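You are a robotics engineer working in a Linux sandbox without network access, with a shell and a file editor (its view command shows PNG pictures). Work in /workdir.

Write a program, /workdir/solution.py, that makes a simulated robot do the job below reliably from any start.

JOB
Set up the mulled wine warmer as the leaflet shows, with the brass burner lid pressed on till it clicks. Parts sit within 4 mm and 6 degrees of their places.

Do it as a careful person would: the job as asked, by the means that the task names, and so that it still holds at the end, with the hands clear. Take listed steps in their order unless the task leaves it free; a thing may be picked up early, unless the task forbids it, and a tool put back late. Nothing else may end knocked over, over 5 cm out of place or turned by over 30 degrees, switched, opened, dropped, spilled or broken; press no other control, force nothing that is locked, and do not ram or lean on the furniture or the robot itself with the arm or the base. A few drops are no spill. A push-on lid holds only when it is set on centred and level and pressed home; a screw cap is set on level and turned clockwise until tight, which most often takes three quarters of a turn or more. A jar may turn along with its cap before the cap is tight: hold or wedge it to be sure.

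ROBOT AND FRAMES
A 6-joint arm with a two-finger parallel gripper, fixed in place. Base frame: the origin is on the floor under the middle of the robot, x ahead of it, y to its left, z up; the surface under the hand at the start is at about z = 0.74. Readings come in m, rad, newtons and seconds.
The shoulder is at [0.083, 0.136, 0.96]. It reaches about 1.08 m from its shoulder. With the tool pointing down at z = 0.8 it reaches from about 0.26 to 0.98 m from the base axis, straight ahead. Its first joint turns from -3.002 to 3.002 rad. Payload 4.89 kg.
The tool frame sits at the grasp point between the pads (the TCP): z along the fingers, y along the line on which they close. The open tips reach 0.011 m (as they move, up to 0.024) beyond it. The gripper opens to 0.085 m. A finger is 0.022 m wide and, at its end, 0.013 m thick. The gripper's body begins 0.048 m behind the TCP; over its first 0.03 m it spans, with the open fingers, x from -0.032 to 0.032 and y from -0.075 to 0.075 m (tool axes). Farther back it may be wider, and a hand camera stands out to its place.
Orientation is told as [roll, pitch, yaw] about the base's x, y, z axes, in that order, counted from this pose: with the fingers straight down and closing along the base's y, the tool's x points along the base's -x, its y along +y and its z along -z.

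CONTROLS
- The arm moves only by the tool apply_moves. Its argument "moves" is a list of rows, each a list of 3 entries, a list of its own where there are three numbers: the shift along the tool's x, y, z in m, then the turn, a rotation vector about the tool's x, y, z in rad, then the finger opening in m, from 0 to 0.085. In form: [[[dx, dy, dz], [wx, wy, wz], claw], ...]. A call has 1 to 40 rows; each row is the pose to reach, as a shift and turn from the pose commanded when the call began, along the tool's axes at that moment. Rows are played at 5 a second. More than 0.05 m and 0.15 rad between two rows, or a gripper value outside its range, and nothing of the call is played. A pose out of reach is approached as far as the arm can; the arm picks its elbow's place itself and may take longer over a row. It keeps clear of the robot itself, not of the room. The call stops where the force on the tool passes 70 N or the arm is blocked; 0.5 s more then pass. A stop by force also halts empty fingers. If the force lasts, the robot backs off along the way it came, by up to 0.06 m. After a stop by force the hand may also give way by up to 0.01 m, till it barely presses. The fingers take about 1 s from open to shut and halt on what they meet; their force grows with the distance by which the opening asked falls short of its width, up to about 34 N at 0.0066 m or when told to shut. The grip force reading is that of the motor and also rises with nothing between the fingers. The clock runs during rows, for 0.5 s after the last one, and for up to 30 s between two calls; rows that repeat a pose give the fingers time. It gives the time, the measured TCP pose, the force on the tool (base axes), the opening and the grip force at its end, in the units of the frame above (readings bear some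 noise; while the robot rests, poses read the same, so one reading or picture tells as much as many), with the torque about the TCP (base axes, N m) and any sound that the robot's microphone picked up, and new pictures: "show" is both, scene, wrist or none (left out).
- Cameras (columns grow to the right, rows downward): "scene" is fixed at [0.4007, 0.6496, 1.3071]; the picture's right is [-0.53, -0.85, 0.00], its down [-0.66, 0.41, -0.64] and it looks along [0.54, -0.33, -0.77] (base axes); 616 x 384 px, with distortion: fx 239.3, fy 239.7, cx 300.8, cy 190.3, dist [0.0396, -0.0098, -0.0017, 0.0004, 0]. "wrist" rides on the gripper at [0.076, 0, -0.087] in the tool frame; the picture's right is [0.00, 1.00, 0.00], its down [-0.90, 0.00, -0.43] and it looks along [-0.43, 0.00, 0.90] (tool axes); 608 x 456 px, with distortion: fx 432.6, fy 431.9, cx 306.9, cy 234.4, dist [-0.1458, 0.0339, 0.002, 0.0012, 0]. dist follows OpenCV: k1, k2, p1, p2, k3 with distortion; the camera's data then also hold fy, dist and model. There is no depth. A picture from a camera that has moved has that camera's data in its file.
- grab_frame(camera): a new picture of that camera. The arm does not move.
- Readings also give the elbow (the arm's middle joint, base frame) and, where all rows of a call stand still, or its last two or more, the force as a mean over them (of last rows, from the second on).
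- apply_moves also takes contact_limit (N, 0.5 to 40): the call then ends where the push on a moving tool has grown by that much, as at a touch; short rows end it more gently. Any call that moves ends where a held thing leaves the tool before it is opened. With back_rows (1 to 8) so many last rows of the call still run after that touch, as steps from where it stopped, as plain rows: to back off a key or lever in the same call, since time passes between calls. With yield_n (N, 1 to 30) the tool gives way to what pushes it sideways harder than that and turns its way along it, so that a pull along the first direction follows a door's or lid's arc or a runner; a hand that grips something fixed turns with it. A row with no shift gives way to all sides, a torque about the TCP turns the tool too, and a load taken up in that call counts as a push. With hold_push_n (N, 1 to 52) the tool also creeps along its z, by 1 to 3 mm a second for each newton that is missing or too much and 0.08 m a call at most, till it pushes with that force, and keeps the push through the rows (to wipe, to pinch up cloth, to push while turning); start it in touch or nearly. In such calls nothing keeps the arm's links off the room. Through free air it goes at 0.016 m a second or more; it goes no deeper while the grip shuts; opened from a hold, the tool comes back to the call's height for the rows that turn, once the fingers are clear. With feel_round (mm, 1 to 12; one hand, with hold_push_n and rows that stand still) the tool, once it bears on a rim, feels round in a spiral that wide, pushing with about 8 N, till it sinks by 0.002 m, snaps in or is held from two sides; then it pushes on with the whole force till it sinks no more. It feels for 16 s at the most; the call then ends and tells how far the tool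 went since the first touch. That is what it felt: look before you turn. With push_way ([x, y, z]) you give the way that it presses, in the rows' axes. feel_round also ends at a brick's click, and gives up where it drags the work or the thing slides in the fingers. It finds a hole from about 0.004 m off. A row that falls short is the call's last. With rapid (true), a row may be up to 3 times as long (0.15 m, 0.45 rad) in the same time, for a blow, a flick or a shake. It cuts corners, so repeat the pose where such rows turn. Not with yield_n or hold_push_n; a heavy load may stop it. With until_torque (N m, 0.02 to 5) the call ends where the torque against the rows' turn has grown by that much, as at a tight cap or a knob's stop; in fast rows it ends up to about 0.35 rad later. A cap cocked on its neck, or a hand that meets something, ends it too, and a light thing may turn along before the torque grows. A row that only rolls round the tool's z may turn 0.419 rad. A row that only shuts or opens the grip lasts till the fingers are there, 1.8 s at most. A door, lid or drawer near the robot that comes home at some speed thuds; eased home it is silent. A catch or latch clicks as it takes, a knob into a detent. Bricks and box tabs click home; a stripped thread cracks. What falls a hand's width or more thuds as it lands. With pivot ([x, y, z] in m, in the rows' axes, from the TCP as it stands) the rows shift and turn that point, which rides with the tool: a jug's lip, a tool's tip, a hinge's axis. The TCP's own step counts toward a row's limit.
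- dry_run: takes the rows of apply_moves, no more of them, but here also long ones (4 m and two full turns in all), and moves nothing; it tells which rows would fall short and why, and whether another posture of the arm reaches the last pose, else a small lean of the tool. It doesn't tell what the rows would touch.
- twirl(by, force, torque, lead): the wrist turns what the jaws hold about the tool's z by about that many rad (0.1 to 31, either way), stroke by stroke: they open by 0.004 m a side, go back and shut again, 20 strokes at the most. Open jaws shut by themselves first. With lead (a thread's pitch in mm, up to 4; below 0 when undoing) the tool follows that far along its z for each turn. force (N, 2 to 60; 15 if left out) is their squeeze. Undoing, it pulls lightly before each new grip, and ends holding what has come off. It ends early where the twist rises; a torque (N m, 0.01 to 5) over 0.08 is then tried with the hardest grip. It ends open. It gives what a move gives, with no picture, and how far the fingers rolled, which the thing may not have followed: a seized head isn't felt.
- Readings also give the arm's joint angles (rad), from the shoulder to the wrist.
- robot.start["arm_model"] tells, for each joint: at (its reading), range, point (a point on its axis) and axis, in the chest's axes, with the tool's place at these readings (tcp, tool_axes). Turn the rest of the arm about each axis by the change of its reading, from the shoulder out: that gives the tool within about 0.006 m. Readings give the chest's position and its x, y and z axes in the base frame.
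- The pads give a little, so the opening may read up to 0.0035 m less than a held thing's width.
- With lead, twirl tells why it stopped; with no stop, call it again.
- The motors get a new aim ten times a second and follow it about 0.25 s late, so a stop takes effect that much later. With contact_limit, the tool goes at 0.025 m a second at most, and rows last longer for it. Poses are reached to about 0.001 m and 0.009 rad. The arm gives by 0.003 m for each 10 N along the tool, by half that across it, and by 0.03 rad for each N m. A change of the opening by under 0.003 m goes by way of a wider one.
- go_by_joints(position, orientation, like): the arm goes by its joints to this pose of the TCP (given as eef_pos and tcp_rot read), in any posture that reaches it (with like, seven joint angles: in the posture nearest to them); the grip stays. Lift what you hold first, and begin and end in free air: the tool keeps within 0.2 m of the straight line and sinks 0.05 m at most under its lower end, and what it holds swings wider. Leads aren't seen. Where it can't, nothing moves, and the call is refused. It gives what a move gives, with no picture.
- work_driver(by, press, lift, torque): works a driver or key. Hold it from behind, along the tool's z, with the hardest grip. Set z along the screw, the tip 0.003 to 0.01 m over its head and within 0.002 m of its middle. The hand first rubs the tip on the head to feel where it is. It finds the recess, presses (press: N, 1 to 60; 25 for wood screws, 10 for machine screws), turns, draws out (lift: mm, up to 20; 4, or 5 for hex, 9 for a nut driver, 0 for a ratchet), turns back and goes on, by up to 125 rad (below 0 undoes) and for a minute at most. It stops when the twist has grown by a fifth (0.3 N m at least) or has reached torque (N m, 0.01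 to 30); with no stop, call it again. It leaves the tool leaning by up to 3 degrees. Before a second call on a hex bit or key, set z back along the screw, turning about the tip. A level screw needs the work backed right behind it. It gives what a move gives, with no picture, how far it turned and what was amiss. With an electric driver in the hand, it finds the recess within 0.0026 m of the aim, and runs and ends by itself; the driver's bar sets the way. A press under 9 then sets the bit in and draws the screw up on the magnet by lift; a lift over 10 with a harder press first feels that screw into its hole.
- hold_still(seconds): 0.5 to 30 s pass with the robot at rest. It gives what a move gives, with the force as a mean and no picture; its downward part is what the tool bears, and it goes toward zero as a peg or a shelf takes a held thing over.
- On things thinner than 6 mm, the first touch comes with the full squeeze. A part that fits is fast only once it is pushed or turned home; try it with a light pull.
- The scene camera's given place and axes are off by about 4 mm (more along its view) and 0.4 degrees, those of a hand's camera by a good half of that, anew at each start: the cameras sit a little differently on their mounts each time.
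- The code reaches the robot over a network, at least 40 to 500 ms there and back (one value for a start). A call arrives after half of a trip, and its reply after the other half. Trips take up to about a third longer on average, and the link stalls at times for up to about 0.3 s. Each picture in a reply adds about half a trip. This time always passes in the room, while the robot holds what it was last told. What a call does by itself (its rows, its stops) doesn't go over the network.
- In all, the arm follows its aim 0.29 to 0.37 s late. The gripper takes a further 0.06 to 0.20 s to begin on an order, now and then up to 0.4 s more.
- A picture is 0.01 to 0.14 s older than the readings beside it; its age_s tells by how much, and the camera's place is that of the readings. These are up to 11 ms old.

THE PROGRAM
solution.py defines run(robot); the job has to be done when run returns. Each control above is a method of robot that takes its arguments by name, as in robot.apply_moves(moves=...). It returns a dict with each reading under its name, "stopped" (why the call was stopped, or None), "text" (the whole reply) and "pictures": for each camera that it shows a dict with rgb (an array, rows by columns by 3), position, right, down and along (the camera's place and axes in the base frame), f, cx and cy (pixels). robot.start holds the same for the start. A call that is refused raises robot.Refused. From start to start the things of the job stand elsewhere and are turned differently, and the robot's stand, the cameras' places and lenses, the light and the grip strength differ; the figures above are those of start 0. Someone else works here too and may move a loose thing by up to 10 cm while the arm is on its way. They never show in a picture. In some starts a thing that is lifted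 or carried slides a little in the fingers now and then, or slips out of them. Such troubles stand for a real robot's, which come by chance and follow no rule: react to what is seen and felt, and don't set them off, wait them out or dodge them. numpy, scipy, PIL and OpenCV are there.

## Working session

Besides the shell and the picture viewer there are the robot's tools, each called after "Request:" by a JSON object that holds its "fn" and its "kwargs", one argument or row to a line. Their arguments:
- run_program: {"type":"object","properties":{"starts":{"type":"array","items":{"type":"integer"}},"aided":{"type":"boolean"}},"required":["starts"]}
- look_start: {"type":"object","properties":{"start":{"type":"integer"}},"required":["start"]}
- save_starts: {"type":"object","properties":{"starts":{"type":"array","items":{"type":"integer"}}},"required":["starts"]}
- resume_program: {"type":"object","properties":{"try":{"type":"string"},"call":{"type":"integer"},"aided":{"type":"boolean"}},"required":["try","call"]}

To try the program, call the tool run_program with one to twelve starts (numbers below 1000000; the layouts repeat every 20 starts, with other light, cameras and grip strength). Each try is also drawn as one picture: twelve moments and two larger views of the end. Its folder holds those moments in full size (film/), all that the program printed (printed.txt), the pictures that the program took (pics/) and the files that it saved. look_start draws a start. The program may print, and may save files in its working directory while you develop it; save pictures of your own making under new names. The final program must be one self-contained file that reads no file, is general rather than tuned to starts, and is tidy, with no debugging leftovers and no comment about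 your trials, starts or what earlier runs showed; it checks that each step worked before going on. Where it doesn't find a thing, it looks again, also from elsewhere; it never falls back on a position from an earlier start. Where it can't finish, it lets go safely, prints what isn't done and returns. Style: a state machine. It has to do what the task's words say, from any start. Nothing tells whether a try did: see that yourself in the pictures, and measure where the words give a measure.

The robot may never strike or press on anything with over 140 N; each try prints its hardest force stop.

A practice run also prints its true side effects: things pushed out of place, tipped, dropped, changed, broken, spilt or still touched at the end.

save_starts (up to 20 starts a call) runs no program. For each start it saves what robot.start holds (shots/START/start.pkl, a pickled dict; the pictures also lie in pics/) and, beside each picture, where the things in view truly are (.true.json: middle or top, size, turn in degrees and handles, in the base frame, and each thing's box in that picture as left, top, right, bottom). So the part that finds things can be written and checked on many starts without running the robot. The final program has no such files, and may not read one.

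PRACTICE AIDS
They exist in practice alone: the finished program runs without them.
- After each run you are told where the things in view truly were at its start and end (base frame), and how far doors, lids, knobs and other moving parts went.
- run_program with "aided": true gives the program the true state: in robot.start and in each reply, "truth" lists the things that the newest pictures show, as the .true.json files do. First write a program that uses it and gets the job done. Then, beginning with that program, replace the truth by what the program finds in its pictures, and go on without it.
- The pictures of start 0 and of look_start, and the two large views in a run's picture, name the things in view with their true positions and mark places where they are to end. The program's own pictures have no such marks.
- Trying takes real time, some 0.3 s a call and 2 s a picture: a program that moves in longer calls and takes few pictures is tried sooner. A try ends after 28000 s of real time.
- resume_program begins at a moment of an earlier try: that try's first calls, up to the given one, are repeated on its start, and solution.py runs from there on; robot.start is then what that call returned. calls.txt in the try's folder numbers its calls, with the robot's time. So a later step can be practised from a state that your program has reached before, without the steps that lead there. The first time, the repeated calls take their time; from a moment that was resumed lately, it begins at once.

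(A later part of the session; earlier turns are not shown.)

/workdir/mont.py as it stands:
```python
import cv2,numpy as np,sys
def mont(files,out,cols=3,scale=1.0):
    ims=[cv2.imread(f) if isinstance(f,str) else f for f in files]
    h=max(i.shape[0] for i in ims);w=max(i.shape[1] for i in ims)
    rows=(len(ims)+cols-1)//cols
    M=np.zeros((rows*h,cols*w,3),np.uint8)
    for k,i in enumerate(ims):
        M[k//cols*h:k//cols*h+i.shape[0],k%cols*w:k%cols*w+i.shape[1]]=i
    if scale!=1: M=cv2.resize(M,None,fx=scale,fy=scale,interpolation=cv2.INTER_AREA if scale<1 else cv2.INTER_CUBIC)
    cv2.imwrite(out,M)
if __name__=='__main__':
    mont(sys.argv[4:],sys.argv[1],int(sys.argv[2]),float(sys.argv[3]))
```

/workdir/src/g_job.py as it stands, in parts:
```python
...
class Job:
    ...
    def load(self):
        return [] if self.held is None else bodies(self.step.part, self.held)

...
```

Request:
{"fn": "run_program", "kwargs": {
  "starts": [370,371,372,373,374,375,376,377,378,379],
  "aided": true
}}

```text
start 370: the program ran to its end; ended at 405 s after 257 calls; force stops 0; side effects: none; picture: runs/038_start370/film.png
truly, at the start (base frame, m): iron warmer stand middle [0.481, -0.387, 0.825], turned 129.0 degrees; fuel cup middle [0.349, -0.563, 0.757], turned 142.0 degrees; copper kettle middle [0.739, -0.286, 0.784], turned -142.0 degrees; spice basket middle [0.489, -0.581, 0.769], turned 64.0 degrees; sugar cradle middle [0.252, -0.521, 0.748], turned 46.0 degrees; sugar loaf middle [0.619, -0.522, 0.791], turned -16.0 degrees; brass burner lid middle [0.286, -0.688, 0.751], turned 9.0 degrees
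truly, at the end (base frame, m): iron warmer stand middle [0.481, -0.387, 0.825], turned 129.0 degrees; copper kettle middle [0.482, -0.387, 0.857], turned 129.0 degrees; spice basket middle [0.483, -0.387, 0.846], turned 73.0 degrees; sugar cradle middle [0.482, -0.388, 0.902], turned 128.0 degrees; sugar loaf middle [0.482, -0.388, 0.947], turned 4.0 degrees
The cup has moved.
The cup has moved.
The mulled wine warmer is set up.

start 371: the program ran to its end; ended at 456 s after 284 calls; force stops 0; side effects: none; picture: runs/038_start371/film.png
truly, at the start (base frame, m): iron warmer stand middle [0.501, -0.247, 0.825], turned 154.0 degrees; fuel cup middle [0.709, -0.247, 0.757], turned 58.0 degrees; copper kettle middle [0.778, -0.076, 0.784], turned -2.0 degrees; spice basket middle [0.406, -0.375, 0.769], turned 105.0 degrees; sugar cradle middle [0.44, -0.617, 0.748], turned -106.0 degrees; sugar loaf middle [0.543, -0.48, 0.791], turned -33.0 degrees; brass burner lid middle [0.672, -0.343, 0.751], turned -91.0 degrees
truly, at the end (base frame, m): iron warmer stand middle [0.501, -0.247, 0.825], turned 154.0 degrees; copper kettle middle [0.5, -0.247, 0.857], turned -26.0 degrees; spice basket middle [0.5, -0.249, 0.846], turned 125.0 degrees; sugar cradle middle [0.5, -0.247, 0.902], turned -27.0 degrees; sugar loaf middle [0.5, -0.247, 0.947], turned -11.0 degrees
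The lid slipped out of the fingers.
The mulled wine warmer is set up.

start 372: the program ran to its end; ended at 434 s after 253 calls; force stops 0; side effects: none; picture: runs/038_start372/film.png
truly, at the start (base frame, m): iron warmer stand middle [0.596, 0.26, 0.825], turned -87.0 degrees; fuel cup middle [0.532, -0.082, 0.757], turned -64.0 degrees; copper kettle middle [0.55, 0.494, 0.784], turned 9.0 degrees; spice basket middle [0.646, -0.128, 0.769], turned -76.0 degrees; sugar cradle middle [0.44, 0.084, 0.748], turned -179.0 degrees; sugar loaf middle [0.636, 0.064, 0.791], turned 166.0 degrees; brass burner lid middle [0.472, 0.193, 0.751], turned 39.0 degrees
truly, at the end (base frame, m): iron warmer stand middle [0.596, 0.26, 0.825], turned -87.0 degrees; fuel cup middle [0.595, 0.261, 0.767], turned 15.0 degrees; copper kettle middle [0.596, 0.26, 0.857], turned -87.0 degrees; spice basket middle [0.596, 0.26, 0.846], turned -6.0 degrees; sugar cradle middle [0.597, 0.26, 0.902], turned -87.0 degrees; sugar loaf middle [0.597, 0.26, 0.947], turned -160.0 degrees; leaflet middle [0.93, 0.202, 0.873], turned -88.0 degrees
The mulled wine warmer is set up.

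start 373: the program ran to its end; ended at 493 s after 237 calls; force stops 0; side effects: none; picture: runs/038_start373/film.png
truly, at the start (base frame, m): iron warmer stand middle [0.546, -0.286, 0.825], turned 139.0 degrees; fuel cup middle [0.764, -0.372, 0.757], turned 25.0 degrees; copper kettle middle [1.011, -0.195, 0.784], turned -32.0 degrees; spice basket middle [0.438, -0.658, 0.769], turned 172.0 degrees; sugar cradle middle [0.647, -0.485, 0.748], turned -89.0 degrees; sugar loaf middle [0.39, -0.582, 0.791], turned -119.0 degrees; brass burner lid middle [0.359, -0.402, 0.751], turned -141.0 degrees
truly, at the end (base frame, m): iron warmer stand middle [0.546, -0.286, 0.825], turned 139.0 degrees; copper kettle middle [0.545, -0.286, 0.857], turned -41.0 degrees; spice basket middle [0.544, -0.285, 0.846], turned -153.0 degrees; sugar cradle middle [0.544, -0.286, 0.902], turned -41.0 degrees; sugar loaf middle [0.543, -0.286, 0.947], turned -85.0 degrees
The mulled wine warmer is set up.

start 374: the program ran to its end; ended at 520 s after 318 calls; force stops 0; side effects: none; picture: runs/038_start374/film.png
truly, at the start (base frame, m): iron warmer stand middle [0.47, -0.342, 0.825], turned 133.0 degrees; fuel cup middle [0.278, -0.586, 0.757], turned -168.0 degrees; copper kettle middle [0.69, -0.204, 0.784], turned 145.0 degrees; spice basket middle [0.432, -0.703, 0.769], turned 139.0 degrees; sugar cradle middle [0.449, -0.566, 0.748], turned -31.0 degrees; sugar loaf middle [0.337, -0.731, 0.791], turned 37.0 degrees; brass burner lid middle [0.556, -0.804, 0.751], turned 24.0 degrees
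truly, at the end (base frame, m): iron warmer stand middle [0.47, -0.342, 0.825], turned 133.0 degrees; copper kettle middle [0.47, -0.341, 0.857], turned 133.0 degrees; spice basket middle [0.472, -0.34, 0.846], turned 78.0 degrees; sugar cradle middle [0.47, -0.341, 0.902], turned -46.0 degrees; sugar loaf middle [0.471, -0.341, 0.947], turned 54.0 degrees
The lid needs another hold.
The lid was set down for a new hold.
The fingers didn't get round the basket.
The basket has moved.
The loaf slipped out of the fingers.
The mulled wine warmer is set up.

start 375: the program ran to its end; ended at 900 s after 459 calls; force stops 0; side effects: none; picture: runs/038_start375/film.png
truly, at the start (base frame, m): iron warmer stand middle [0.474, 0.075, 0.825], turned 97.0 degrees; fuel cup middle [0.77, -0.22, 0.757], turned 55.0 degrees; copper kettle middle [0.621, 0.311, 0.784], turned -12.0 degrees; spice basket middle [0.506, -0.259, 0.769], turned 95.0 degrees; sugar cradle middle [0.626, -0.051, 0.748], turned 83.0 degrees; sugar loaf middle [0.653, -0.229, 0.791], turned -6.0 degrees; brass burner lid middle [0.457, -0.119, 0.751], turned -125.0 degrees
truly, at the end (base frame, m): iron warmer stand middle [0.474, 0.075, 0.825], turned 97.0 degrees; fuel cup middle [0.474, 0.076, 0.767], turned 59.0 degrees; copper kettle middle [0.475, 0.075, 0.857], turned -83.0 degrees; spice basket middle [0.476, 0.076, 0.846], turned 109.0 degrees; sugar cradle middle [0.473, 0.075, 0.902], turned 96.0 degrees; sugar loaf middle [0.474, 0.075, 0.947], turned 22.0 degrees
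The cup slipped out of the fingers.
The cradle slipped out of the fingers.
The cradle slipped out of the fingers.
The mulled wine warmer is set up.

start 376: the program ran to its end; ended at 518 s after 274 calls; force stops 0; side effects: none; picture: runs/038_start376/film.png
truly, at the start (base frame, m): iron warmer stand middle [0.531, 0.23, 0.825], turned -59.0 degrees; fuel cup middle [0.469, 0.064, 0.757], turned -118.0 degrees; copper kettle middle [0.691, 0.563, 0.784], turned 101.0 degrees; spice basket middle [0.698, 0.074, 0.769], turned 72.0 degrees; sugar cradle middle [0.696, 0.227, 0.748], turned -80.0 degrees; sugar loaf middle [0.445, -0.048, 0.791], turned 106.0 degrees; brass burner lid middle [0.615, -0.101, 0.751], turned 36.0 degrees
truly, at the end (base frame, m): iron warmer stand middle [0.531, 0.23, 0.825], turned -59.0 degrees; copper kettle middle [0.532, 0.23, 0.857], turned 121.0 degrees; spice basket middle [0.532, 0.23, 0.846], turned 92.0 degrees; sugar cradle middle [0.531, 0.231, 0.902], turned -59.0 degrees; sugar loaf middle [0.53, 0.232, 0.947], turned 143.0 degrees
The basket isn't where it was.
The mulled wine warmer is set up.

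start 377: the program ran to its end; ended at 556 s after 294 calls; force stops 0; side effects: none; picture: runs/038_start377/film.png
truly, at the start (base frame, m): iron warmer stand middle [0.541, 0.097, 0.825], turned -140.0 degrees; fuel cup middle [0.735, 0.014, 0.757], turned -89.0 degrees; copper kettle middle [0.663, 0.419, 0.784], turned -163.0 degrees; spice basket middle [0.607, -0.166, 0.769], turned 119.0 degrees; sugar cradle middle [0.72, -0.332, 0.748], turned -44.0 degrees; sugar loaf middle [0.77, -0.074, 0.791], turned 14.0 degrees; brass burner lid middle [0.482, -0.077, 0.751], turned 71.0 degrees
truly, at the end (base frame, m): iron warmer stand middle [0.541, 0.097, 0.825], turned -140.0 degrees; fuel cup middle [0.542, 0.098, 0.767], turned -66.0 degrees; copper kettle middle [0.543, 0.099, 0.857], turned -140.0 degrees; spice basket middle [0.544, 0.1, 0.846], turned 152.0 degrees; sugar cradle middle [0.544, 0.1, 0.902], turned 39.0 degrees; sugar loaf middle [0.544, 0.1, 0.947], turned 27.0 degrees
The loaf slipped out of the fingers.
The mulled wine warmer is set up.

start 378: the program ran to its end; ended at 402 s after 235 calls; force stops 0; side effects: none; picture: runs/038_start378/film.png
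truly, at the start (base frame, m): iron warmer stand middle [0.346, -0.419, 0.825], turned 151.0 degrees; fuel cup middle [0.457, -0.612, 0.757], turned 2.0 degrees; copper kettle middle [0.66, -0.259, 0.784], turned -67.0 degrees; spice basket middle [0.194, -0.664, 0.769], turned 160.0 degrees; sugar cradle middle [0.534, -0.489, 0.748], turned -129.0 degrees; sugar loaf middle [0.287, -0.795, 0.791], turned -106.0 degrees; brass burner lid middle [0.325, -0.613, 0.751], turned 174.0 degrees
truly, at the end (base frame, m): iron warmer stand middle [0.346, -0.419, 0.825], turned 151.0 degrees; copper kettle middle [0.346, -0.418, 0.857], turned -29.0 degrees; spice basket middle [0.346, -0.419, 0.846], turned 174.0 degrees; sugar cradle middle [0.346, -0.42, 0.902], turned -29.0 degrees; sugar loaf middle [0.346, -0.42, 0.947], turned -93.0 degrees
The mulled wine warmer is set up.

start 379: the program ran to its end; ended at 415 s after 234 calls; force stops 0; side effects: none; picture: runs/038_start379/film.png
truly, at the start (base frame, m): iron warmer stand middle [0.498, 0.246, 0.825], turned -145.0 degrees; fuel cup middle [0.703, 0.32, 0.757], turned -131.0 degrees; copper kettle middle [0.579, 0.481, 0.784], turned -13.0 degrees; spice basket middle [0.621, 0.03, 0.769], turned 156.0 degrees; sugar cradle middle [0.647, -0.107, 0.748], turned 85.0 degrees; sugar loaf middle [0.707, 0.171, 0.791], turned 141.0 degrees; brass burner lid middle [0.698, 0.088, 0.751], turned -74.0 degrees
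truly, at the end (base frame, m): iron warmer stand middle [0.499, 0.246, 0.825], turned -145.0 degrees; copper kettle middle [0.498, 0.245, 0.857], turned 35.0 degrees; spice basket middle [0.498, 0.244, 0.846], turned -173.0 degrees; sugar cradle middle [0.497, 0.244, 0.902], turned -145.0 degrees; sugar loaf middle [0.497, 0.244, 0.947], turned 153.0 degrees
The mulled wine warmer is set up.
```

```bash
cd /workdir; for s in 377 373; do echo "--- $s"; grep -E "mount|HELD kettle|CHECKED|== (seat|check) kettle|HELD (basket|cradle|loaf)" runs/038_start$s/log.txt | cut -c1-190; done; awk '/== seat kettle/,/== accept kettle/' runs/038_start377/log.txt | cut -c1-220
```

```text
--- 377
   mount [-0.7 -0.7  2.  -2.2 -1.2 -1.6] {'stand': '[541.5  98.1 740. ] yaw 39.7 tilt 0.0', 'leaflet': '[823.4  13.6 740. ] yaw -90.7 tilt 0.0', 'kettle': '[662.8 420.7 740. ] yaw 17.0 tilt 
   CHECKED cup [541.8  97.4 750. ] yaw 115.1 tilt 0.0  TRUE [0.542, 0.097] foot 0.75 yaw -66.0 tilt 0
   CHECKED lid [542.3  99.1 778. ] yaw -43.7 tilt 0.0  TRUE [0.542, 0.098] foot 0.778 yaw 87.0 tilt 0
   HELD kettle NEW [  0.2 -56.6  75.4] world [659.3 420.1 782.7] yaw 17.3 tilt 1.1  TRUE [0.66, 0.42] foot 0.78 yaw -163.0 tilt 1
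   HELD kettle NEW [  0.3 -56.4  75.2] world [740.4  97.4 900. ] yaw 39.6 tilt 0.3  TRUE [0.74, 0.097] foot 0.899 yaw -141.0 tilt 1
== seat kettle call 129 cpu 51
   HELD kettle NEW [  0.  -56.6  75.2] world [541.2  98.4 844.9] yaw 39.7 tilt 0.2  TRUE [0.541, 0.098] foot 0.844 yaw -141.0 tilt 1
   HELD kettle NEW [  0.2 -56.7  79.7] world [541.6  97.8 836.2] yaw 39.9 tilt 0.4  TRUE [0.541, 0.098] foot 0.835 yaw -140.0 tilt 1
== check kettle call 142 cpu 53
   CHECKED kettle [543.4  99.5 813. ] yaw 39.8 tilt 0.0  TRUE [0.543, 0.099] foot 0.813 yaw -140.0 tilt 0
   HELD basket same [ 0.2  0.3 64. ] world [ 606.5 -164.1  784.1] yaw -126.4 tilt 0.0  TRUE [0.607, -0.164] foot 0.784 yaw 119.0 tilt 0
   HELD basket NEW [ 0.2  0.3 68.4] world [543.8  96.6 842.9] yaw -95.4 tilt 0.1  TRUE [0.544, 0.096] foot 0.842 yaw 152.0 tilt 0
   HELD basket same [ 0.2  0.3 68.4] world [543.6  98.8 831.3] yaw -95.4 tilt 0.1  TRUE [0.544, 0.099] foot 0.83 yaw 152.0 tilt 0
   CHECKED basket [543.7 100.7 817. ] yaw -93.8 tilt 0.0  TRUE [0.544, 0.1] foot 0.817 yaw 152.0 tilt 0
   HELD cradle same [ 0.4 -0.  25.4] world [ 719.2 -330.9  784.4] yaw -43.0 tilt 0.1  TRUE [0.72, -0.331] foot 0.784 yaw -44.0 tilt 0
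   HELD cradle NEW [ 0.3 -0.  30.3] world [583.7  20.2 929.3] yaw 37.7 tilt 0.4  TRUE [0.584, 0.021] foot 0.928 yaw 38.0 tilt 1
   HELD cradle same [ 0.3 -0.  30.3] world [543.2  98.9 917.9] yaw 40.1 tilt 0.4  TRUE [0.544, 0.099] foot 0.916 yaw 40.0 tilt 1
   HELD cradle same [ 0.3 -0.  30.3] world [543.5 100.3 916.3] yaw 39.5 tilt 0.2  TRUE [0.544, 0.101] foot 0.909 yaw 40.0 tilt 4
   HELD cradle same [ 0.3 -0.  30.3] world [544.6 101.  914.7] yaw 39.6 tilt 0.3  TRUE [0.545, 0.102] foot 0.909 yaw 40.0 tilt 3
   CHECKED cradle [543.8 100.1 893. ] yaw 39.4 tilt 0.0  TRUE [0.543, 0.099] foot 0.893 yaw 39.0 tilt 0
   HELD loaf same [-0.3 -0.4 62.3] world [767.9 -72.3 785.2] yaw 70.5 tilt 0.0  TRUE [0.769, -0.073] foot 0.785 yaw 13.0 tilt 0
   HELD loaf same [-0.3 -0.4 62.3] world [543.5  98.9 936.5] yaw 84.6 tilt 0.2  TRUE [0.544, 0.099] foot 0.936 yaw 27.0 tilt 0
   HELD loaf same [-0.3 -0.4 62.3] world [543.7  99.5 920. ] yaw 84.6 tilt 0.3  TRUE [0.544, 0.1] foot 0.92 yaw 27.0 tilt 0
   CHECKED loaf [543.6 101.2 896. ] yaw 88.4 tilt 0.0  TRUE [0.544, 0.1] foot 0.896 yaw 27.0 tilt 0
--- 373
   mount [-0.9 -1.8 -2.   1.6 -1.7  0.5] {'stand': '[ 545.8 -286.5  740. ] yaw -40.8 tilt 0.0', 'leaflet': '[ 709.3 -645.9  740. ] yaw -127.4 tilt 0.0', 'kettle': '[1009.9 -196.5  740. ] yaw
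   CHECKED cup [ 545.4 -286.4  750. ] yaw 157.1 tilt 0.0  TRUE [0.546, -0.286] foot 0.75 yaw -21.0 tilt 0
   CHECKED lid [ 544.7 -286.5  778. ] yaw -100.6 tilt 0.0  TRUE [0.545, -0.286] foot 0.778 yaw -164.0 tilt 0
   HELD kettle NEW [ 19.4 -57.9  72.4] world [ 997.1 -196.1  783.4] yaw -32.6 tilt 0.1  TRUE [0.997, -0.195] foot 0.782 yaw -32.0 tilt 0
   HELD kettle NEW [ 19.  -57.9  72.4] world [ 587.7 -366.3  950.8] yaw -40.7 tilt 0.5  TRUE [0.588, -0.366] foot 0.949 yaw -41.0 tilt 0
== seat kettle call 117 cpu 53
   HELD kettle NEW [ 19.2 -58.1  72.3] world [ 546.  -287.   844.1] yaw -40.9 tilt 0.4  TRUE [0.547, -0.286] foot 0.843 yaw -41.0 tilt 0
== check kettle call 126 cpu 53
   CHECKED kettle [ 544.5 -286.1  813. ] yaw -40.7 tilt 0.0  TRUE [0.545, -0.286] foot 0.813 yaw -41.0 tilt 0
   HELD basket same [-0.1 -0.1 64. ] world [ 436.  -658.7  784.7] yaw 16.1 tilt 0.0  TRUE [0.436, -0.658] foot 0.785 yaw 172.0 tilt 0
   HELD basket NEW [-0.1 -0.1 66.8] world [ 543.4 -285.3  844.5] yaw 49.1 tilt 0.2  TRUE [0.543, -0.285] foot 0.844 yaw -153.0 tilt 0
   HELD basket same [-0.1 -0.1 66.8] world [ 544.4 -285.9  832. ] yaw 49.1 tilt 0.2  TRUE [0.544, -0.285] foot 0.831 yaw -153.0 tilt 0
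   CHECKED basket [ 543.6 -285.3  817. ] yaw 54.9 tilt 0.0  TRUE [0.544, -0.285] foot 0.817 yaw -153.0 tilt 0
   HELD cradle same [-0.3  0.1 24.8] world [ 645.6 -485.6  785.1] yaw 91.2 tilt 0.1  TRUE [0.645, -0.486] foot 0.785 yaw -89.0 tilt 0
   HELD cradle same [-0.3  0.1 24.8] world [ 585.5 -285.4  933. ] yaw 139.2 tilt 0.4  TRUE [0.585, -0.285] foot 0.933 yaw -40.0 tilt 0
   HELD cradle same [-0.3  0.1 24.8] world [ 544.  -285.4  917.9] yaw 139.2 tilt 0.4  TRUE [0.544, -0.285] foot 0.917 yaw -41.0 tilt 0
   CHECKED cradle [ 543.9 -285.9  893. ] yaw 139.0 tilt 0.0  TRUE [0.545, -0.285] foot 0.893 yaw -41.0 tilt 0
   HELD loaf same [-0.4 -0.1 62.3] world [ 390.8 -582.8  784.5] yaw 62.2 tilt 0.0  TRUE [0.391, -0.583] foot 0.785 yaw -119.0 tilt 0
   HELD loaf NEW [-0.4 -0.2 70. ] world [ 503.5 -326.4  927.2] yaw 94.4 tilt 0.3  TRUE [0.503, -0.326] foot 0.928 yaw -85.0 tilt 0
   HELD loaf same [-0.4 -0.2 70. ] world [ 544.4 -286.3  918. ] yaw 94.4 tilt 0.3  TRUE [0.544, -0.286] foot 0.919 yaw -85.0 tilt 0
   CHECKED loaf [ 542.8 -286.3  896. ] yaw 85.7 tilt 0.0  TRUE [0.543, -0.286] foot 0.896 yaw -85.0 tilt 0
== seat kettle call 129 cpu 51
   #132 apply_moves n=12  t=253.2 p=[0.4829, 0.1046, 0.935] r=[-0.014, -0.003, 1.468] F=[0.2, 0.2, -3.8] op=0.0052 g=18.4    
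   #133 apply_moves n=4  t=255.0 p=[0.4838, 0.1041, 0.9193] r=[-0.014, -0.003, 1.468] F=[-0.1, -0.4, -4.5] op=0.0052 g=19.1    
   #134 apply_moves n=2  t=256.5 p=[0.4838, 0.1041, 0.9193] r=[-0.014, -0.003, 1.468] F=[0.09, 0.07, -3.89] op=0.0052 g=18.7    
   #135 look
      settle kettle 1 0.93 [  0.  -56.6  75.2] yaw 44.4 tilt 179.0
      settle kettle 1 0.93 [  0.  -56.6  75.3] yaw 44.4 tilt 179.0
   HELD kettle NEW [  0.  -56.6  75.2] world [541.2  98.4 844.9] yaw 39.7 tilt 0.2  TRUE [0.541, 0.098] foot 0.844 yaw -141.0 tilt 1
   #136 apply_moves n=2  t=258.6 p=[0.4841, 0.1031, 0.9155] r=[-0.014, -0.003, 1.468] F=[0.4, 0.5, -4.6] op=0.0052 g=18.5    
   #137 apply_moves n=30 {'contact_limit': 6.0} t=264.4 p=[0.4829, 0.1034, 0.8917] r=[-0.017, -0.005, 1.468] F=[1.3, -0.1, -2.7] op=0.0052 g=18.3  STOP stopped in row 25: the force on the tool changed by as much as was a
   #138 apply_moves n=6  t=266.6 p=[0.4841, 0.1037, 0.9151] r=[-0.014, -0.003, 1.468] F=[-0.7, -1.1, -3.7] op=0.0052 g=18.7    
   #139 look
      settle kettle 1 0.57 [  0.8 -54.9  75.8] yaw 44.3 tilt 177.9
      settle kettle 1 0.87 [  0.2 -56.7  79.7] yaw 44.2 tilt 179.1
      settle kettle 1 0.87 [  0.2 -56.7  79.7] yaw 44.2 tilt 179.1
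   HELD kettle NEW [  0.2 -56.7  79.7] world [541.6  97.8 836.2] yaw 39.9 tilt 0.4  TRUE [0.541, 0.098] foot 0.835 yaw -140.0 tilt 1
   #140 apply_moves n=2  t=268.9 p=[0.4861, 0.1046, 0.9199] r=[-0.014, -0.007, 1.459] F=[-1.0, -0.1, -4.1] op=0.0052 g=18.4    
   #141 apply_moves n=2  t=270.3 p=[0.4854, 0.1041, 0.9198] r=[-0.009, -0.011, 1.47] F=[0.8, -0.7, -3.4] op=0.0052 g=18.2    
   #142 apply_moves n=30 {'contact_limit': 6.0} t=276.8 p=[0.4857, 0.1044, 0.892] r=[-0.014, -0.011, 1.468] F=[0.0, 0.8, -2.5] op=0.0052 g=18.4  STOP stopped in row 28: the force on the tool changed by as much as was ask
== check kettle call 142 cpu 53
   #143 apply_moves n=2  t=278.6 p=[0.4857, 0.1042, 0.892] r=[-0.014, -0.012, 1.469] F=[-0.18, 0.02, -0.26] op=0.02 g=0.0    
   #144 apply_moves n=5  t=280.7 p=[0.4864, 0.1052, 0.9624] r=[-0.014, -0.012, 1.469] F=[-0.2, -0.7, 0.2] op=0.02 g=0.1    
   #146 apply_moves n=25  t=287.2 p=[0.5421, 0.0981, 1.0254] r=[-0.007, 0.005, -0.88] F=[-0.1, -0.11, -0.08] op=0.0851 g=0.1    
   #147 look
      settle kettle 1 0.88 [543.4  99.5 813. ] yaw 39.8 tilt 0.0
== accept kettle call 147 cpu 53
```

```bash
cd /workdir; ls runs/038_start377 | grep -v snap; cat > dev/offs.py <<'E'
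import sys,glob,re,pickle,numpy as np
rows=[]
for run in sys.argv[1:]:
  for d in sorted(glob.glob(f'/workdir/runs/{run}_start*')):
    snaps=sorted(glob.glob(d+'/snap_*.pkl'))
    last={}
    for f in snaps[-60:]:
        for t in pickle.load(open(f,'rb'))['truth'] or []: last[t['name'].split()[-1]]=np.array(t['centre'][:2])
    if not all(k in last for k in 'stand kettle basket cradle loaf'.split()): continue
    o=lambda a,b: 1e3*np.linalg.norm(last[a]-last[b])
    log=open(d+'/log.txt').read()
    probes=[len(re.findall(r"contact_limit': (?:3.5|6.0)",m)) for n in 'cup lid kettle basket cradle loaf'.split() for m in re.findall(rf'== seat {n}.*?\n(.*?)\n(?:==|!!)',log,re.S)[-1:]]
    r=[o(k,'stand') for k in 'kettle basket cradle loaf'.split()]+[o('basket','kettle'),o('cradle','kettle'),o('loaf','cradle')]
    rows.append(r); print(d[-3:],np.round(r,1),probes)
print(np.mean(rows,0).round(2),np.max(rows,0).round(1))
E
python3 dev/offs.py 026 037 038
```

```text
calls.txt
film
film.png
log.txt
pics
printed.txt
solution.py
300 [0. 0. 0. 1. 0. 0. 1.] [1, 1, 1, 1, 1, 1]
301 [1.4 1.  1.  1.  1.  1.  1.4] [1, 1, 1, 1, 1, 1]
302 [1.  1.4 1.  2.  1.  2.  1. ] [1, 2, 1, 1, 1, 1]
303 [1.  1.4 0.  1.  1.  1.  1. ] [1, 1, 1, 1, 1, 1]
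304 [1.  2.  1.  2.2 1.  0.  1.4] [1, 1, 1, 1, 1, 1]
305 [1.  1.  0.  0.  1.4 1.  0. ] [1, 1, 1, 1, 1, 1]
306 [1.4 2.2 1.  1.  1.  1.  1.4] [1, 1, 1, 1, 1, 1]
307 [1.  2.  1.4 1.4 1.  2.2 0. ] [1, 1, 1, 2, 1, 1]
308 [1.  1.  2.  2.2 0.  1.  1. ] [1, 1, 1, 1, 1, 1]
309 [1.  1.4 1.  2.  1.  0.  1. ] [1, 1, 1, 1, 1, 1]
310 [0. 0. 1. 1. 0. 1. 0.] [1, 1, 1, 1, 1, 1]
311 [1. 1. 2. 2. 0. 1. 0.] [1, 1, 1, 1, 1, 1]
360 [1.  1.4 1.4 1.  1.  2.2 1. ] [1, 1, 1, 1, 1, 1]
361 [1. 1. 0. 1. 2. 1. 1.] [1, 1, 1, 1, 1, 1]
362 [1.4 1.4 1.  1.  0.  1.  0. ] [1, 1, 1, 1, 1, 1]
363 [1.  0.  1.  0.  1.  1.4 1. ] [1, 1, 1, 1, 3, 1]
364 [1.4 2.2 1.  0.  2.2 2.2 1. ] [1, 1, 1, 1, 1, 1]
365 [0. 1. 0. 1. 1. 0. 1.] [1, 1, 1, 1, 1, 1]
366 [1.4 1.4 1.  0.  0.  1.  1. ] [2, 1, 1, 1, 2, 1]
367 [0. 1. 1. 1. 1. 1. 0.] [1, 1, 1, 1, 2, 1]
368 [1.  1.  0.  1.  1.4 1.  1. ] [1, 1, 1, 1, 1, 1]
369 [0.  1.4 1.  1.  1.4 1.  0. ] [1, 1, 1, 1, 1, 1]
370 [1.  2.  1.4 1.4 1.  1.  0. ] [1, 1, 1, 1, 1, 1]
371 [1.  2.2 1.  1.  2.  0.  0. ] [1, 1, 1, 2, 1, 1]
372 [0. 0. 1. 1. 0. 1. 0.] [1, 1, 1, 1, 1, 2]
373 [1.  2.2 2.  3.  1.4 1.  1. ] [1, 1, 1, 1, 1, 1]
374 [1.  2.8 1.  1.4 2.2 0.  1. ] [1, 1, 1, 1, 1, 1]
375 [1.  2.2 1.  0.  1.4 2.  1. ] [1, 1, 1, 3, 1, 1]
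376 [1.  1.  1.  2.2 0.  1.4 1.4] [1, 1, 1, 1, 1, 4]
377 [2.8 4.2 4.2 4.2 1.4 1.4 0. ] [3, 1, 2, 1, 3, 1]
378 [1. 0. 1. 1. 1. 2. 0.] [1, 1, 1, 1, 1, 1]
379 [1.4 2.2 2.8 2.8 1.  1.4 0. ] [1, 1, 1, 1, 1, 1]
[0.95 1.42 1.1  1.31 0.97 1.07 0.65] [2.8 4.2 4.2 4.2 2.2 2.2 1.4]
```

```bash
cd /workdir; for p in "377 cup" "377 cradle" "376 loaf" "375 basket" "363 cradle"; do set -- $p; echo "--- $p"; awk "/== seat $2/,/== accept $2/" runs/03[78]_start$1/log.txt | grep -E "HELD|contact_limit|CHECKED" | sed -E 's/apply_moves n=[0-9]+ //; s/STOP.*/STOP/' | cut -c1-170; done
```

```text
--- 377 cup
   HELD cup same [-0.2 -0.2 34.8] world [541.5  97.9 766.1] yaw 114.9 tilt 0.1  TRUE [0.542, 0.098] foot 0.766 yaw -66.0 tilt 0
   #50 {'contact_limit': 3.5} t=115.8 p=[0.5414, 0.0984, 0.7907] r=[0.007, 0.004, -0.106] F=[-0.2, -0.3, -0.7] op=0.0475 g=18.3  STOP
   HELD cup same [-0.2 -0.2 34.8] world [541.8  98.3 761.7] yaw 114.9 tilt 0.1  TRUE [0.542, 0.098] foot 0.762 yaw -66.0 tilt 0
   #56 {'contact_limit': 3.5} t=124.8 p=[0.5412, 0.099, 0.7917] r=[0.007, 0.004, -0.107] F=[0.4, -1.2, -0.3] op=0.0475 g=19.2  STOP
   HELD cup same [-0.2 -0.2 34.8] world [541.3  99.4 761. ] yaw 114.8 tilt 0.1  TRUE [0.542, 0.099] foot 0.761 yaw -66.0 tilt 0
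   #64 {'contact_limit': 3.5} t=137.9 p=[0.5415, 0.0967, 0.7849] r=[0.007, 0.003, -0.11] F=[-0.3, -0.7, -0.5] op=0.0475 g=19.1  STOP
--- 377 cradle
   HELD cradle same [ 0.3 -0.  30.3] world [543.2  98.9 917.9] yaw 40.1 tilt 0.4  TRUE [0.544, 0.099] foot 0.916 yaw 40.0 tilt 1
   #211 {'contact_limit': 3.5} t=398.8 p=[0.5435, 0.1004, 0.9298] r=[0.0, -0.005, 0.73] F=[1.3, -1.0, -0.7] op=0.0549 g=18.7  STOP
   HELD cradle same [ 0.3 -0.  30.3] world [543.5 100.3 916.3] yaw 39.5 tilt 0.2  TRUE [0.544, 0.101] foot 0.909 yaw 40.0 tilt 4
   #216 {'contact_limit': 3.5} t=410.6 p=[0.5448, 0.1012, 0.9292] r=[-0.002, 0.003, 0.728] F=[-0.3, 1.0, -0.2] op=0.0549 g=18.8  STOP
   HELD cradle same [ 0.3 -0.  30.3] world [544.6 101.  914.7] yaw 39.6 tilt 0.3  TRUE [0.545, 0.102] foot 0.909 yaw 40.0 tilt 3
   #224 {'contact_limit': 3.5} t=427.7 p=[0.543, 0.0989, 0.9246] r=[0.003, -0.007, 0.724] F=[0.4, 0.3, 0.6] op=0.0549 g=19.1  STOP
--- 376 loaf
   HELD loaf same [ 0.3 -0.3 72.4] world [530.9 230.6 918.8] yaw 98.0 tilt 0.2  TRUE [0.531, 0.231] foot 0.928 yaw 143.0 tilt 0
   #253 {'contact_limit': 3.5} t=476.7 p=[0.5312, 0.2312, 0.9622] r=[0.002, 0.002, 0.14] F=[-0.1, 0.5, -1.4] op=0.0404 g=31.5    
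   HELD loaf same [ 0.3 -0.3 72.4] world [531.  231.1 915.1] yaw 98.0 tilt 0.2  TRUE [0.531, 0.231] foot 0.924 yaw 143.0 tilt 0
   #257 {'contact_limit': 3.5} t=486.7 p=[0.5308, 0.2327, 0.9612] r=[0.0, 0.002, 0.142] F=[0.7, -0.8, -1.0] op=0.0404 g=31.4    
   HELD loaf NEW [ 0.3 -0.3 64. ] world [530.3 232.4 924.3] yaw 98.0 tilt 0.2  TRUE [0.531, 0.233] foot 0.925 yaw 143.0 tilt 0
   #262 {'contact_limit': 3.5} t=496.3 p=[0.5326, 0.2293, 0.966] r=[0.002, 0.0, 0.148] F=[0.3, 0.5, 0.1] op=0.0398 g=29.2  STOP
   HELD loaf NEW [ 0.3 -0.3 70.4] world [532.  228.7 909.1] yaw 98.5 tilt 0.2  TRUE [0.532, 0.229] foot 0.91 yaw 143.0 tilt 0
   #268 {'contact_limit': 3.5} t=508.7 p=[0.5297, 0.2315, 0.9658] r=[0.005, -0.004, 0.147] F=[0.6, -0.1, 0.3] op=0.0398 g=29.2  STOP
--- 375 basket
   HELD basket same [-0.2  0.1 67.5] world [475.9  74.9 831. ] yaw 179.3 tilt 0.3  TRUE [0.475, 0.076] foot 0.83 yaw 108.0 tilt 2
   #304 {'contact_limit': 3.5} t=611.0 p=[0.4752, 0.0755, 0.8894] r=[0.0, 0.007, -0.6] F=[0.8, -1.1, 0.5] op=0.0395 g=18.8  STOP
   HELD basket same [-0.2  0.1 67.5] world [474.9  77.6 827.7] yaw 179.3 tilt 0.3  TRUE [0.474, 0.078] foot 0.827 yaw 108.0 tilt 2
   #310 {'contact_limit': 3.5} t=619.1 p=[0.4738, 0.0749, 0.8892] r=[0.0, -0.001, -0.601] F=[0.5, 0.4, -0.4] op=0.0395 g=18.4  STOP
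   HELD basket same [-0.2  0.1 67.5] world [473.2  74.  827.9] yaw 179.3 tilt 0.2  TRUE [0.472, 0.075] foot 0.827 yaw 108.0 tilt 2
   #318 {'contact_limit': 3.5} t=630.2 p=[0.4772, 0.0753, 0.8851] r=[0.002, 0.007, -0.592] F=[-0.4, -1.0, 0.3] op=0.0395 g=18.9  STOP
--- 363 cradle
   HELD cradle same [-0.3  0.  25.6] world [ 780.8 -106.1  918.9] yaw -157.0 tilt 0.2  TRUE [0.78, -0.106] foot 0.919 yaw -157.0 tilt 0
   #214 {'contact_limit': 3.5} t=342.0 p=[0.7789, -0.1068, 0.923] r=[0.002, 0.005, 0.396] F=[0.0, -0.2, 0.9] op=0.055 g=21.6  STOP
   HELD cradle same [-0.3  0.  25.6] world [ 778.8 -106.5  915.1] yaw -157.2 tilt 0.2  TRUE [0.779, -0.107] foot 0.911 yaw -157.0 tilt 3
   #219 {'contact_limit': 3.5} t=352.0 p=[0.7779, -0.1071, 0.9233] r=[-0.005, 0.002, 0.405] F=[0.1, -0.2, 0.1] op=0.055 g=22.2  STOP
   HELD cradle same [-0.3  0.  25.6] world [ 778.1 -107.1  915. ] yaw -156.7 tilt 0.3  TRUE [0.778, -0.107] foot 0.91 yaw -157.0 tilt 3
   #224 {'contact_limit': 3.5} t=362.4 p=[0.7811, -0.1056, 0.9186] r=[0.002, 0.004, 0.405] F=[0.2, -0.1, 0.1] op=0.055 g=22.3  STOP
```

```bash
cd /workdir; grep -B5 -A14 "didn't get round" runs/038_start374/log.txt | grep -v settle | cut -c1-200; echo; grep -B12 -A3 "basket isn't where" runs/038_start376/log.txt | cut -c1-170;  grep -E "FOUND|NOTE" runs/038_start376/log.txt; echo; grep -E "TROUBLE|LANDED|FOUND|GRASP|== (search|review)" runs/038_start375/log.txt | cut -c1-170
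```

```text
   FOLLOW basket True [ 431.3 -702.7  740. ] yaw 0.8 tilt 0.0  TRUE [0.432, -0.703] foot 0.74 yaw 139.0 tilt 0
== grasp basket call 182 cpu 69
   #183 apply_moves n=15 {'contact_limit': 5} t=310.6 p=[0.4328, -0.7034, 0.8158] r=[-0.002, 0.005, -0.536] F=[-0.3, 0.3, 1.8] op=0.064 g=0.5  STOP stopped in row 14: the force on the tool changed by 
!! TROUBLE The fingers didn't get round the basket
== back_off basket call 183 cpu 69
   #184 apply_moves n=6 {'contact_limit': 15} t=314.1 p=[0.4315, -0.7027, 0.8806] r=[0.002, 0.003, -0.536] F=[-0.2, -1.3, -0.9] op=0.064 g=0.1    
== approach basket call 184 cpu 69
   GRASP basket lean 0.00 roll 0.00 width 39.7 claw 63.7
   #187 apply_moves n=19  t=319.3 p=[0.4303, -0.7019, 0.993] r=[0.002, 0.0, -2.084] F=[-0.01, 0.05, 0.13] op=0.0849 g=0.1    
   #188 look
   FOLLOW basket False [ 407.4 -747.5  740. ] yaw -4.3 tilt 0.0  TRUE [0.408, -0.748] foot 0.74 yaw 132.0 tilt 0
!! TROUBLE The basket has moved
== approach basket call 188 cpu 70
   GRASP basket lean 0.00 roll 0.00 width 39.7 claw 63.7

      settle basket 2 0.07 [695.6  66.3 755.3] yaw -1.9 tilt 19.4
      settle basket 2 0.08 [712.2  69.4 750.1] yaw 2.4 tilt 25.7
      settle basket 2 0.10 [711.4  74.  749.2] yaw -1.7 tilt 24.6
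      settle basket 2 0.09 [712.2  78.9 749.8] yaw -3.2 tilt 28.0
      settle basket 2 0.00 [706.9  96.9 748.1] yaw -3.7 tilt 56.5
      settle basket 2 0.00 [685.8  89.3 755.4] yaw -12.7 tilt 49.9
      settle basket 2 0.06 [671.4  77.4 747.5] yaw -8.2 tilt 53.2
      settle basket 2 0.00 [678.8  59.5 767.4] yaw 9.0 tilt 45.5
      settle basket 2 0.01 [693.1  51.  757.2] yaw -5.6 tilt 51.1
      settle basket 2 0.08 [712.3  68.7 753.3] yaw 1.3 tilt 35.8
      settle basket 2 0.13 [710.9  74.1 751.6] yaw 0.2 tilt 28.2
      settle basket 2 0.05 [713.   79.7 748.4] yaw 0.6 tilt 34.0
!! TROUBLE The basket isn't where it was
== search basket call 139 cpu 68
   #141 apply_moves n=15  t=281.5 p=[0.6798, 0.0968, 0.9589] r=[0.009, 0.007, -0.958] F=[-0.23, -0.03, 0.2] op=0.0854 g=0.1    
   #142 look
   FOUND basket [770.5  16.8 740. ] yaw -9.7 tilt 0.0  TRUE [0.771, 0.017] foot 0.74 yaw 75.0 tilt 0

== search cup call 91 cpu 57
   FOUND cup [ 770.7 -219.8  740. ] yaw 1.8 tilt 0.0  TRUE [0.77, -0.22] foot 0.74 yaw 55.0 tilt 0
== review cup call 106 cpu 95
   GRASP cup lean 0.00 roll 0.00 width 47.8 claw 71.8
!! TROUBLE The cup slipped out of the fingers
== search cup call 132 cpu 100
   LANDED cup [0.783, -0.181, 0.757] foot 0.74 tilt 0
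   FOUND cup [ 783.7 -181.1  740. ] yaw -5.4 tilt 0.0  TRUE [0.783, -0.181] foot 0.74 yaw 78.0 tilt 0
== review cup call 138 cpu 112
   GRASP cup lean 0.00 roll 0.00 width 47.8 claw 71.8
   GRASP lid lean 0.00 roll 0.00 width 31.6 claw 55.6
   GRASP kettle lean 0.00 roll -0.00 width 5.2 claw 29.2
== search basket call 252 cpu 139
   FOUND basket [ 505.9 -258.7  740. ] yaw 0.5 tilt 0.0  TRUE [0.506, -0.259] foot 0.74 yaw 95.0 tilt 0
== review basket call 267 cpu 215
   GRASP basket lean 0.00 roll 0.00 width 39.7 claw 63.7
   GRASP cradle lean 0.00 roll 0.00 width 54.7 claw 78.7
!! TROUBLE The cradle slipped out of the fingers
== search cradle call 346 cpu 229
   LANDED cradle [0.62, -0.05, 0.748] foot 0.74 tilt 0
   FOUND cradle [620.3 -50.1 740. ] yaw 83.0 tilt 0.0  TRUE [0.62, -0.05] foot 0.74 yaw 82.0 tilt 0
== review cradle call 352 cpu 278
   GRASP cradle lean 0.00 roll 0.00 width 54.7 claw 78.7
!! TROUBLE The cradle slipped out of the fingers
== search cradle call 374 cpu 280
   LANDED cradle [0.62, -0.05, 0.748] foot 0.74 tilt 0
   FOUND cradle [619.7 -50.1 740. ] yaw 82.4 tilt 0.0  TRUE [0.62, -0.05] foot 0.74 yaw 82.0 tilt 0
== review cradle call 380 cpu 346
   GRASP cradle lean 0.00 roll -0.00 width 54.7 claw 78.7
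   GRASP loaf lean 0.00 roll -0.00 width 40.5 claw 64.5
```

```bash
cd /workdir; awk '/== survey/,/== begin/' runs/038_start375/log.txt | grep -E "settle (cup|basket)|mount|look" | cut -c1-120 | awk '/look/{printf "%s ", $1; next} {print}' | grep -E "7[67][0-9]\.[0-9] +-2[12]|50[0-9]\.[0-9] +-2[56]|mount" | cut -c1-160 | head -30; ls runs/038_start375/pics | head -30 | tr '\n' ' '
```

```text
#4 #7 #10 #13 #16       settle cup 1 0.66 [ 771.9 -219.1  740. ] yaw -1.3 tilt 0.0
      settle cup 5 0.68 [ 771.5 -218.3  740. ] yaw -3.4 tilt 0.0
      settle cup 1 0.64 [ 771.9 -218.7  740. ] yaw -1.1 tilt 0.0
      settle cup 5 0.69 [ 771.5 -218.3  740. ] yaw -2.7 tilt 0.0
#19       settle cup 1 0.62 [ 768.7 -216.7  740. ] yaw -0.2 tilt 0.0
      settle cup 1 0.63 [ 768.5 -217.   740. ] yaw -0.7 tilt 0.0
#22       settle cup 1 0.65 [ 771.9 -218.4  740. ] yaw -1.0 tilt 0.0
      settle cup 1 0.67 [ 771.8 -218.2  740. ] yaw -2.4 tilt 0.0
#25       settle cup 1 0.63 [ 771.9 -219.2  740. ] yaw 0.8 tilt 0.0
      settle cup 1 0.63 [ 771.8 -219.2  740. ] yaw 1.5 tilt 0.0
#28       settle cup 1 0.57 [ 769.6 -217.8  740. ] yaw 0.9 tilt 0.0
      settle cup 1 0.57 [ 769.4 -217.7  740. ] yaw 1.1 tilt 0.0
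#43 #46       settle cup 1 0.62 [ 772.9 -219.6  740. ] yaw -2.6 tilt 0.0
      settle cup 1 0.65 [ 772.6 -219.4  740. ] yaw -5.0 tilt 0.0
      settle basket 1 0.55 [ 507.3 -260.3  740. ] yaw -0.4 tilt 0.0
      settle basket 5 0.61 [ 507.6 -259.8  740. ] yaw -1.2 tilt 0.0
      settle basket 1 0.64 [ 507.4 -259.8  740. ] yaw -0.9 tilt 0.0
      settle basket 5 0.62 [ 507.6 -259.8  740. ] yaw -1.9 tilt 0.0
      settle basket 1 0.55 [ 507.6 -259.4  740. ] yaw -0.5 tilt 0.0
      settle basket 5 0.62 [ 507.6 -259.7  740. ] yaw -3.0 tilt 0.0
#52       settle basket 1 0.60 [ 506.7 -259.3  740. ] yaw -1.9 tilt 0.0
      settle basket 1 0.63 [ 506.7 -259.3  740. ] yaw -2.7 tilt 0.0
#55       settle basket 1 0.70 [ 506.8 -259.9  740. ] yaw 1.1 tilt 0.0
      settle basket 1 0.69 [ 506.7 -259.9  740. ] yaw 2.2 tilt 0.0
#58       settle basket 1 0.64 [ 507.2 -259.9  740. ] yaw 1.7 tilt 0.0
      settle basket 1 0.64 [ 507.3 -260.1  740. ] yaw 0.8 tilt 0.0
#82       settle basket 1 0.52 [ 507.6 -260.8  740. ] yaw -1.6 tilt 0.0
      settle basket 1 0.53 [ 507.6 -260.8  740. ] yaw -3.1 tilt 0.0
#85 #88    mount [-1.6 -1.4 -0.5 -1.6 -1.6  3.8] {'stand': '[473.7  75.6 740. ] yaw -83.1 tilt 0.0', 'leaflet': '[855.6 -99.9 74
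000_scene.json 000_scene.png 000_wrist.json 000_wrist.png 001_scene.json 001_scene.png 005_wrist.json 005_wrist.png 008_wrist.json 008_wrist.png 012_wrist.json 012_wrist.png 015_wrist.json 015_wrist.png 019_wrist.json 019_wrist.png 023_wrist.json 023_wrist.png 027_wrist.json 027_wrist.png 031_wrist.json 031_wrist.png 034_wrist.json 034_wrist.png 038_wrist.json 038_wrist.png 042_wrist.json 042_wrist.png 045_wrist.json 045_wrist.png 
```

```bash
cd /workdir; python3 - <<'E'
import cv2,numpy as np
ims=[cv2.imread(f'runs/038_start375/pics/{n}_wrist.png') for n in ('015','019','023','027')]
cv2.imwrite('/tmp/m.png',np.vstack([np.hstack(ims[:2]),np.hstack(ims[2:])]))
E
cat dev/u4.py dev/jb.py dev/ds.py | head -80
```

```text
from ds import *
def ld(run,n):
    run='/workdir/runs/'+run;n=str(n).zfill(3);d=pickle.load(open(f'{run}/snap_{n}.pkl','rb'));return snap(run,n,d['mount']),d
if __name__=='__main__':
    v,d=ld('025_start56',187);w=v.past(bodies('kettle',v.hand@d['held']))
    a=draw(w,[(SHAPES['stand'],d['poses']['stand'])],1)
    v,d=ld('025_start56',344);b=draw(v,[(SHAPES['basket'],d['poses']['basket'])],1)
    v,d=ld('025_start57',45);c=draw(v,[(SHAPES['cup'],d['poses']['cup'])],1)
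    v,d=ld('025_start59',84);e=draw(v,[],1)
    mont([a,b,c,e],'/workdir/pics/a.png',2)
from u4 import *
import re
def after(run,n): return min(k for k in (int(f[-7:-4]) for f in glob.glob(f'/workdir/runs/{run}/snap_*')) if k>n)
def job(run,n):
    v,d=ld(run,n);j=Job.__new__(Job);j.mount=d['mount'];j.poses=dict(d['poses']);j.built=list(d['built']);j.held=d['held'];j.failed=[];j.mistaken=[];j.before=None
    L=open(f'/workdir/runs/{run}/log.txt').read()
    b=[int(m) for m in re.findall(r'== begin \w+ call (\d+)',L) if int(m)<n]
    if b:
        j.before,d0=ld(run,after(run,b[-1]));_,d0=ld(run,after(run,b[0]));C=[b for k,p in d0['poses'].items() for b in bodies(k,p)];j.area=outline_of(C);j.space=outline_of([*C,[.55,0,0],box((0.0, 0.3), (-0.3, 0.3), [0.0])])
    class Ar: pass
    j.arm=Ar();j.arm.aim=j.arm.pose=v.hand;j.arm.opening=j.arm.claw=d['opening']
    j.arm.can_play=lambda poses: True
    return j,v
def fmt(p): return f"{(place(p) * 1e3).round(1)} yaw {np.degrees(yaw_of(p)):.0f} tilt {np.degrees(tilt_of(p)):.0f}"
import sys,pickle,glob,time; sys.path.insert(0,'/workdir')
from mont import mont
for f in ('a_base','b_arm','c_shapes','d_vision','e_finder','f_plan','g_job'): exec(compile(open(f'/workdir/src/{f}.py').read(),f,'exec'))
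def snap(run,n,mount=None):
    d=pickle.load(open(f'{run}/snap_{n}.pkl','rb'));pic=d['pic']
    if pic['rgb'].ndim<3: pic['rgb']=cv2.imdecode(pic['rgb'],1)[:,:,::-1]
    hand=d['hand'] if 'hand' in d else rigid(d['p'],d['R'])
    v=View(pic,mount,hand,d['opening']) if pic['f']>400 else View(pic)
    v.truth={t['name'].split()[-1]:t for t in d['truth'] or []}
    return v
def tpose(n,t):
    p=level(np.array([*t['centre'][:2],t['foot_top_z'][0]]),np.radians(t['yaw']))
    if n=='leaflet': p=p@rigid([.134,-.0965,0])
    return p
def truth(run):
    T={}
    for f in glob.glob(run+'/snap_*.pkl'):
        for t in pickle.load(open(f,'rb'))['truth']:
            if 'leaflet' in t['name'] and t['size'][0]!=.42: continue
            T[t['name'].split()[-1]]=t
    return {n:tpose(n,t) for n,t in T.items() if n in SHAPES}
def draw(v,items,S=2,crop=None):
    im=v.rgb[:,:,::-1].copy();e=cv2.morphologyEx(v.blocked,cv2.MORPH_GRADIENT,np.ones((2,2),np.uint8))>0;im[e]=(0,255,255)
    im=cv2.resize(im,None,fx=S,fy=S,interpolation=cv2.INTER_CUBIC);al=[]
    for sh,p in items:
        _,px,nm,c=trace(v,sh,p);s=v.index(px)[2]
        if not s.any(): continue
        px,nm,c=px[s],nm[s],c[s];o,f=v.nearest_edges(px,nm,2,c);al.append(px)
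        for q,g in zip((px+.5)*S-.5,f&(abs(o)<1)): cv2.circle(im,(int(q[0]*16),int(q[1]*16)),int(9*S**.7),(0,200,0) if g else (255,0,255),-1,cv2.LINE_AA,4)
    if crop and al:
        u=np.vstack(al);lo=np.maximum((u.min(0)-crop)*S,0).astype(int);hi=((u.max(0)+crop)*S).astype(int);im=im[lo[1]:hi[1],lo[0]:hi[0]]
    return im
RUNS=[r for r in sorted(glob.glob('/workdir/runs/00[89]_*')) if not r.endswith('25')]
```

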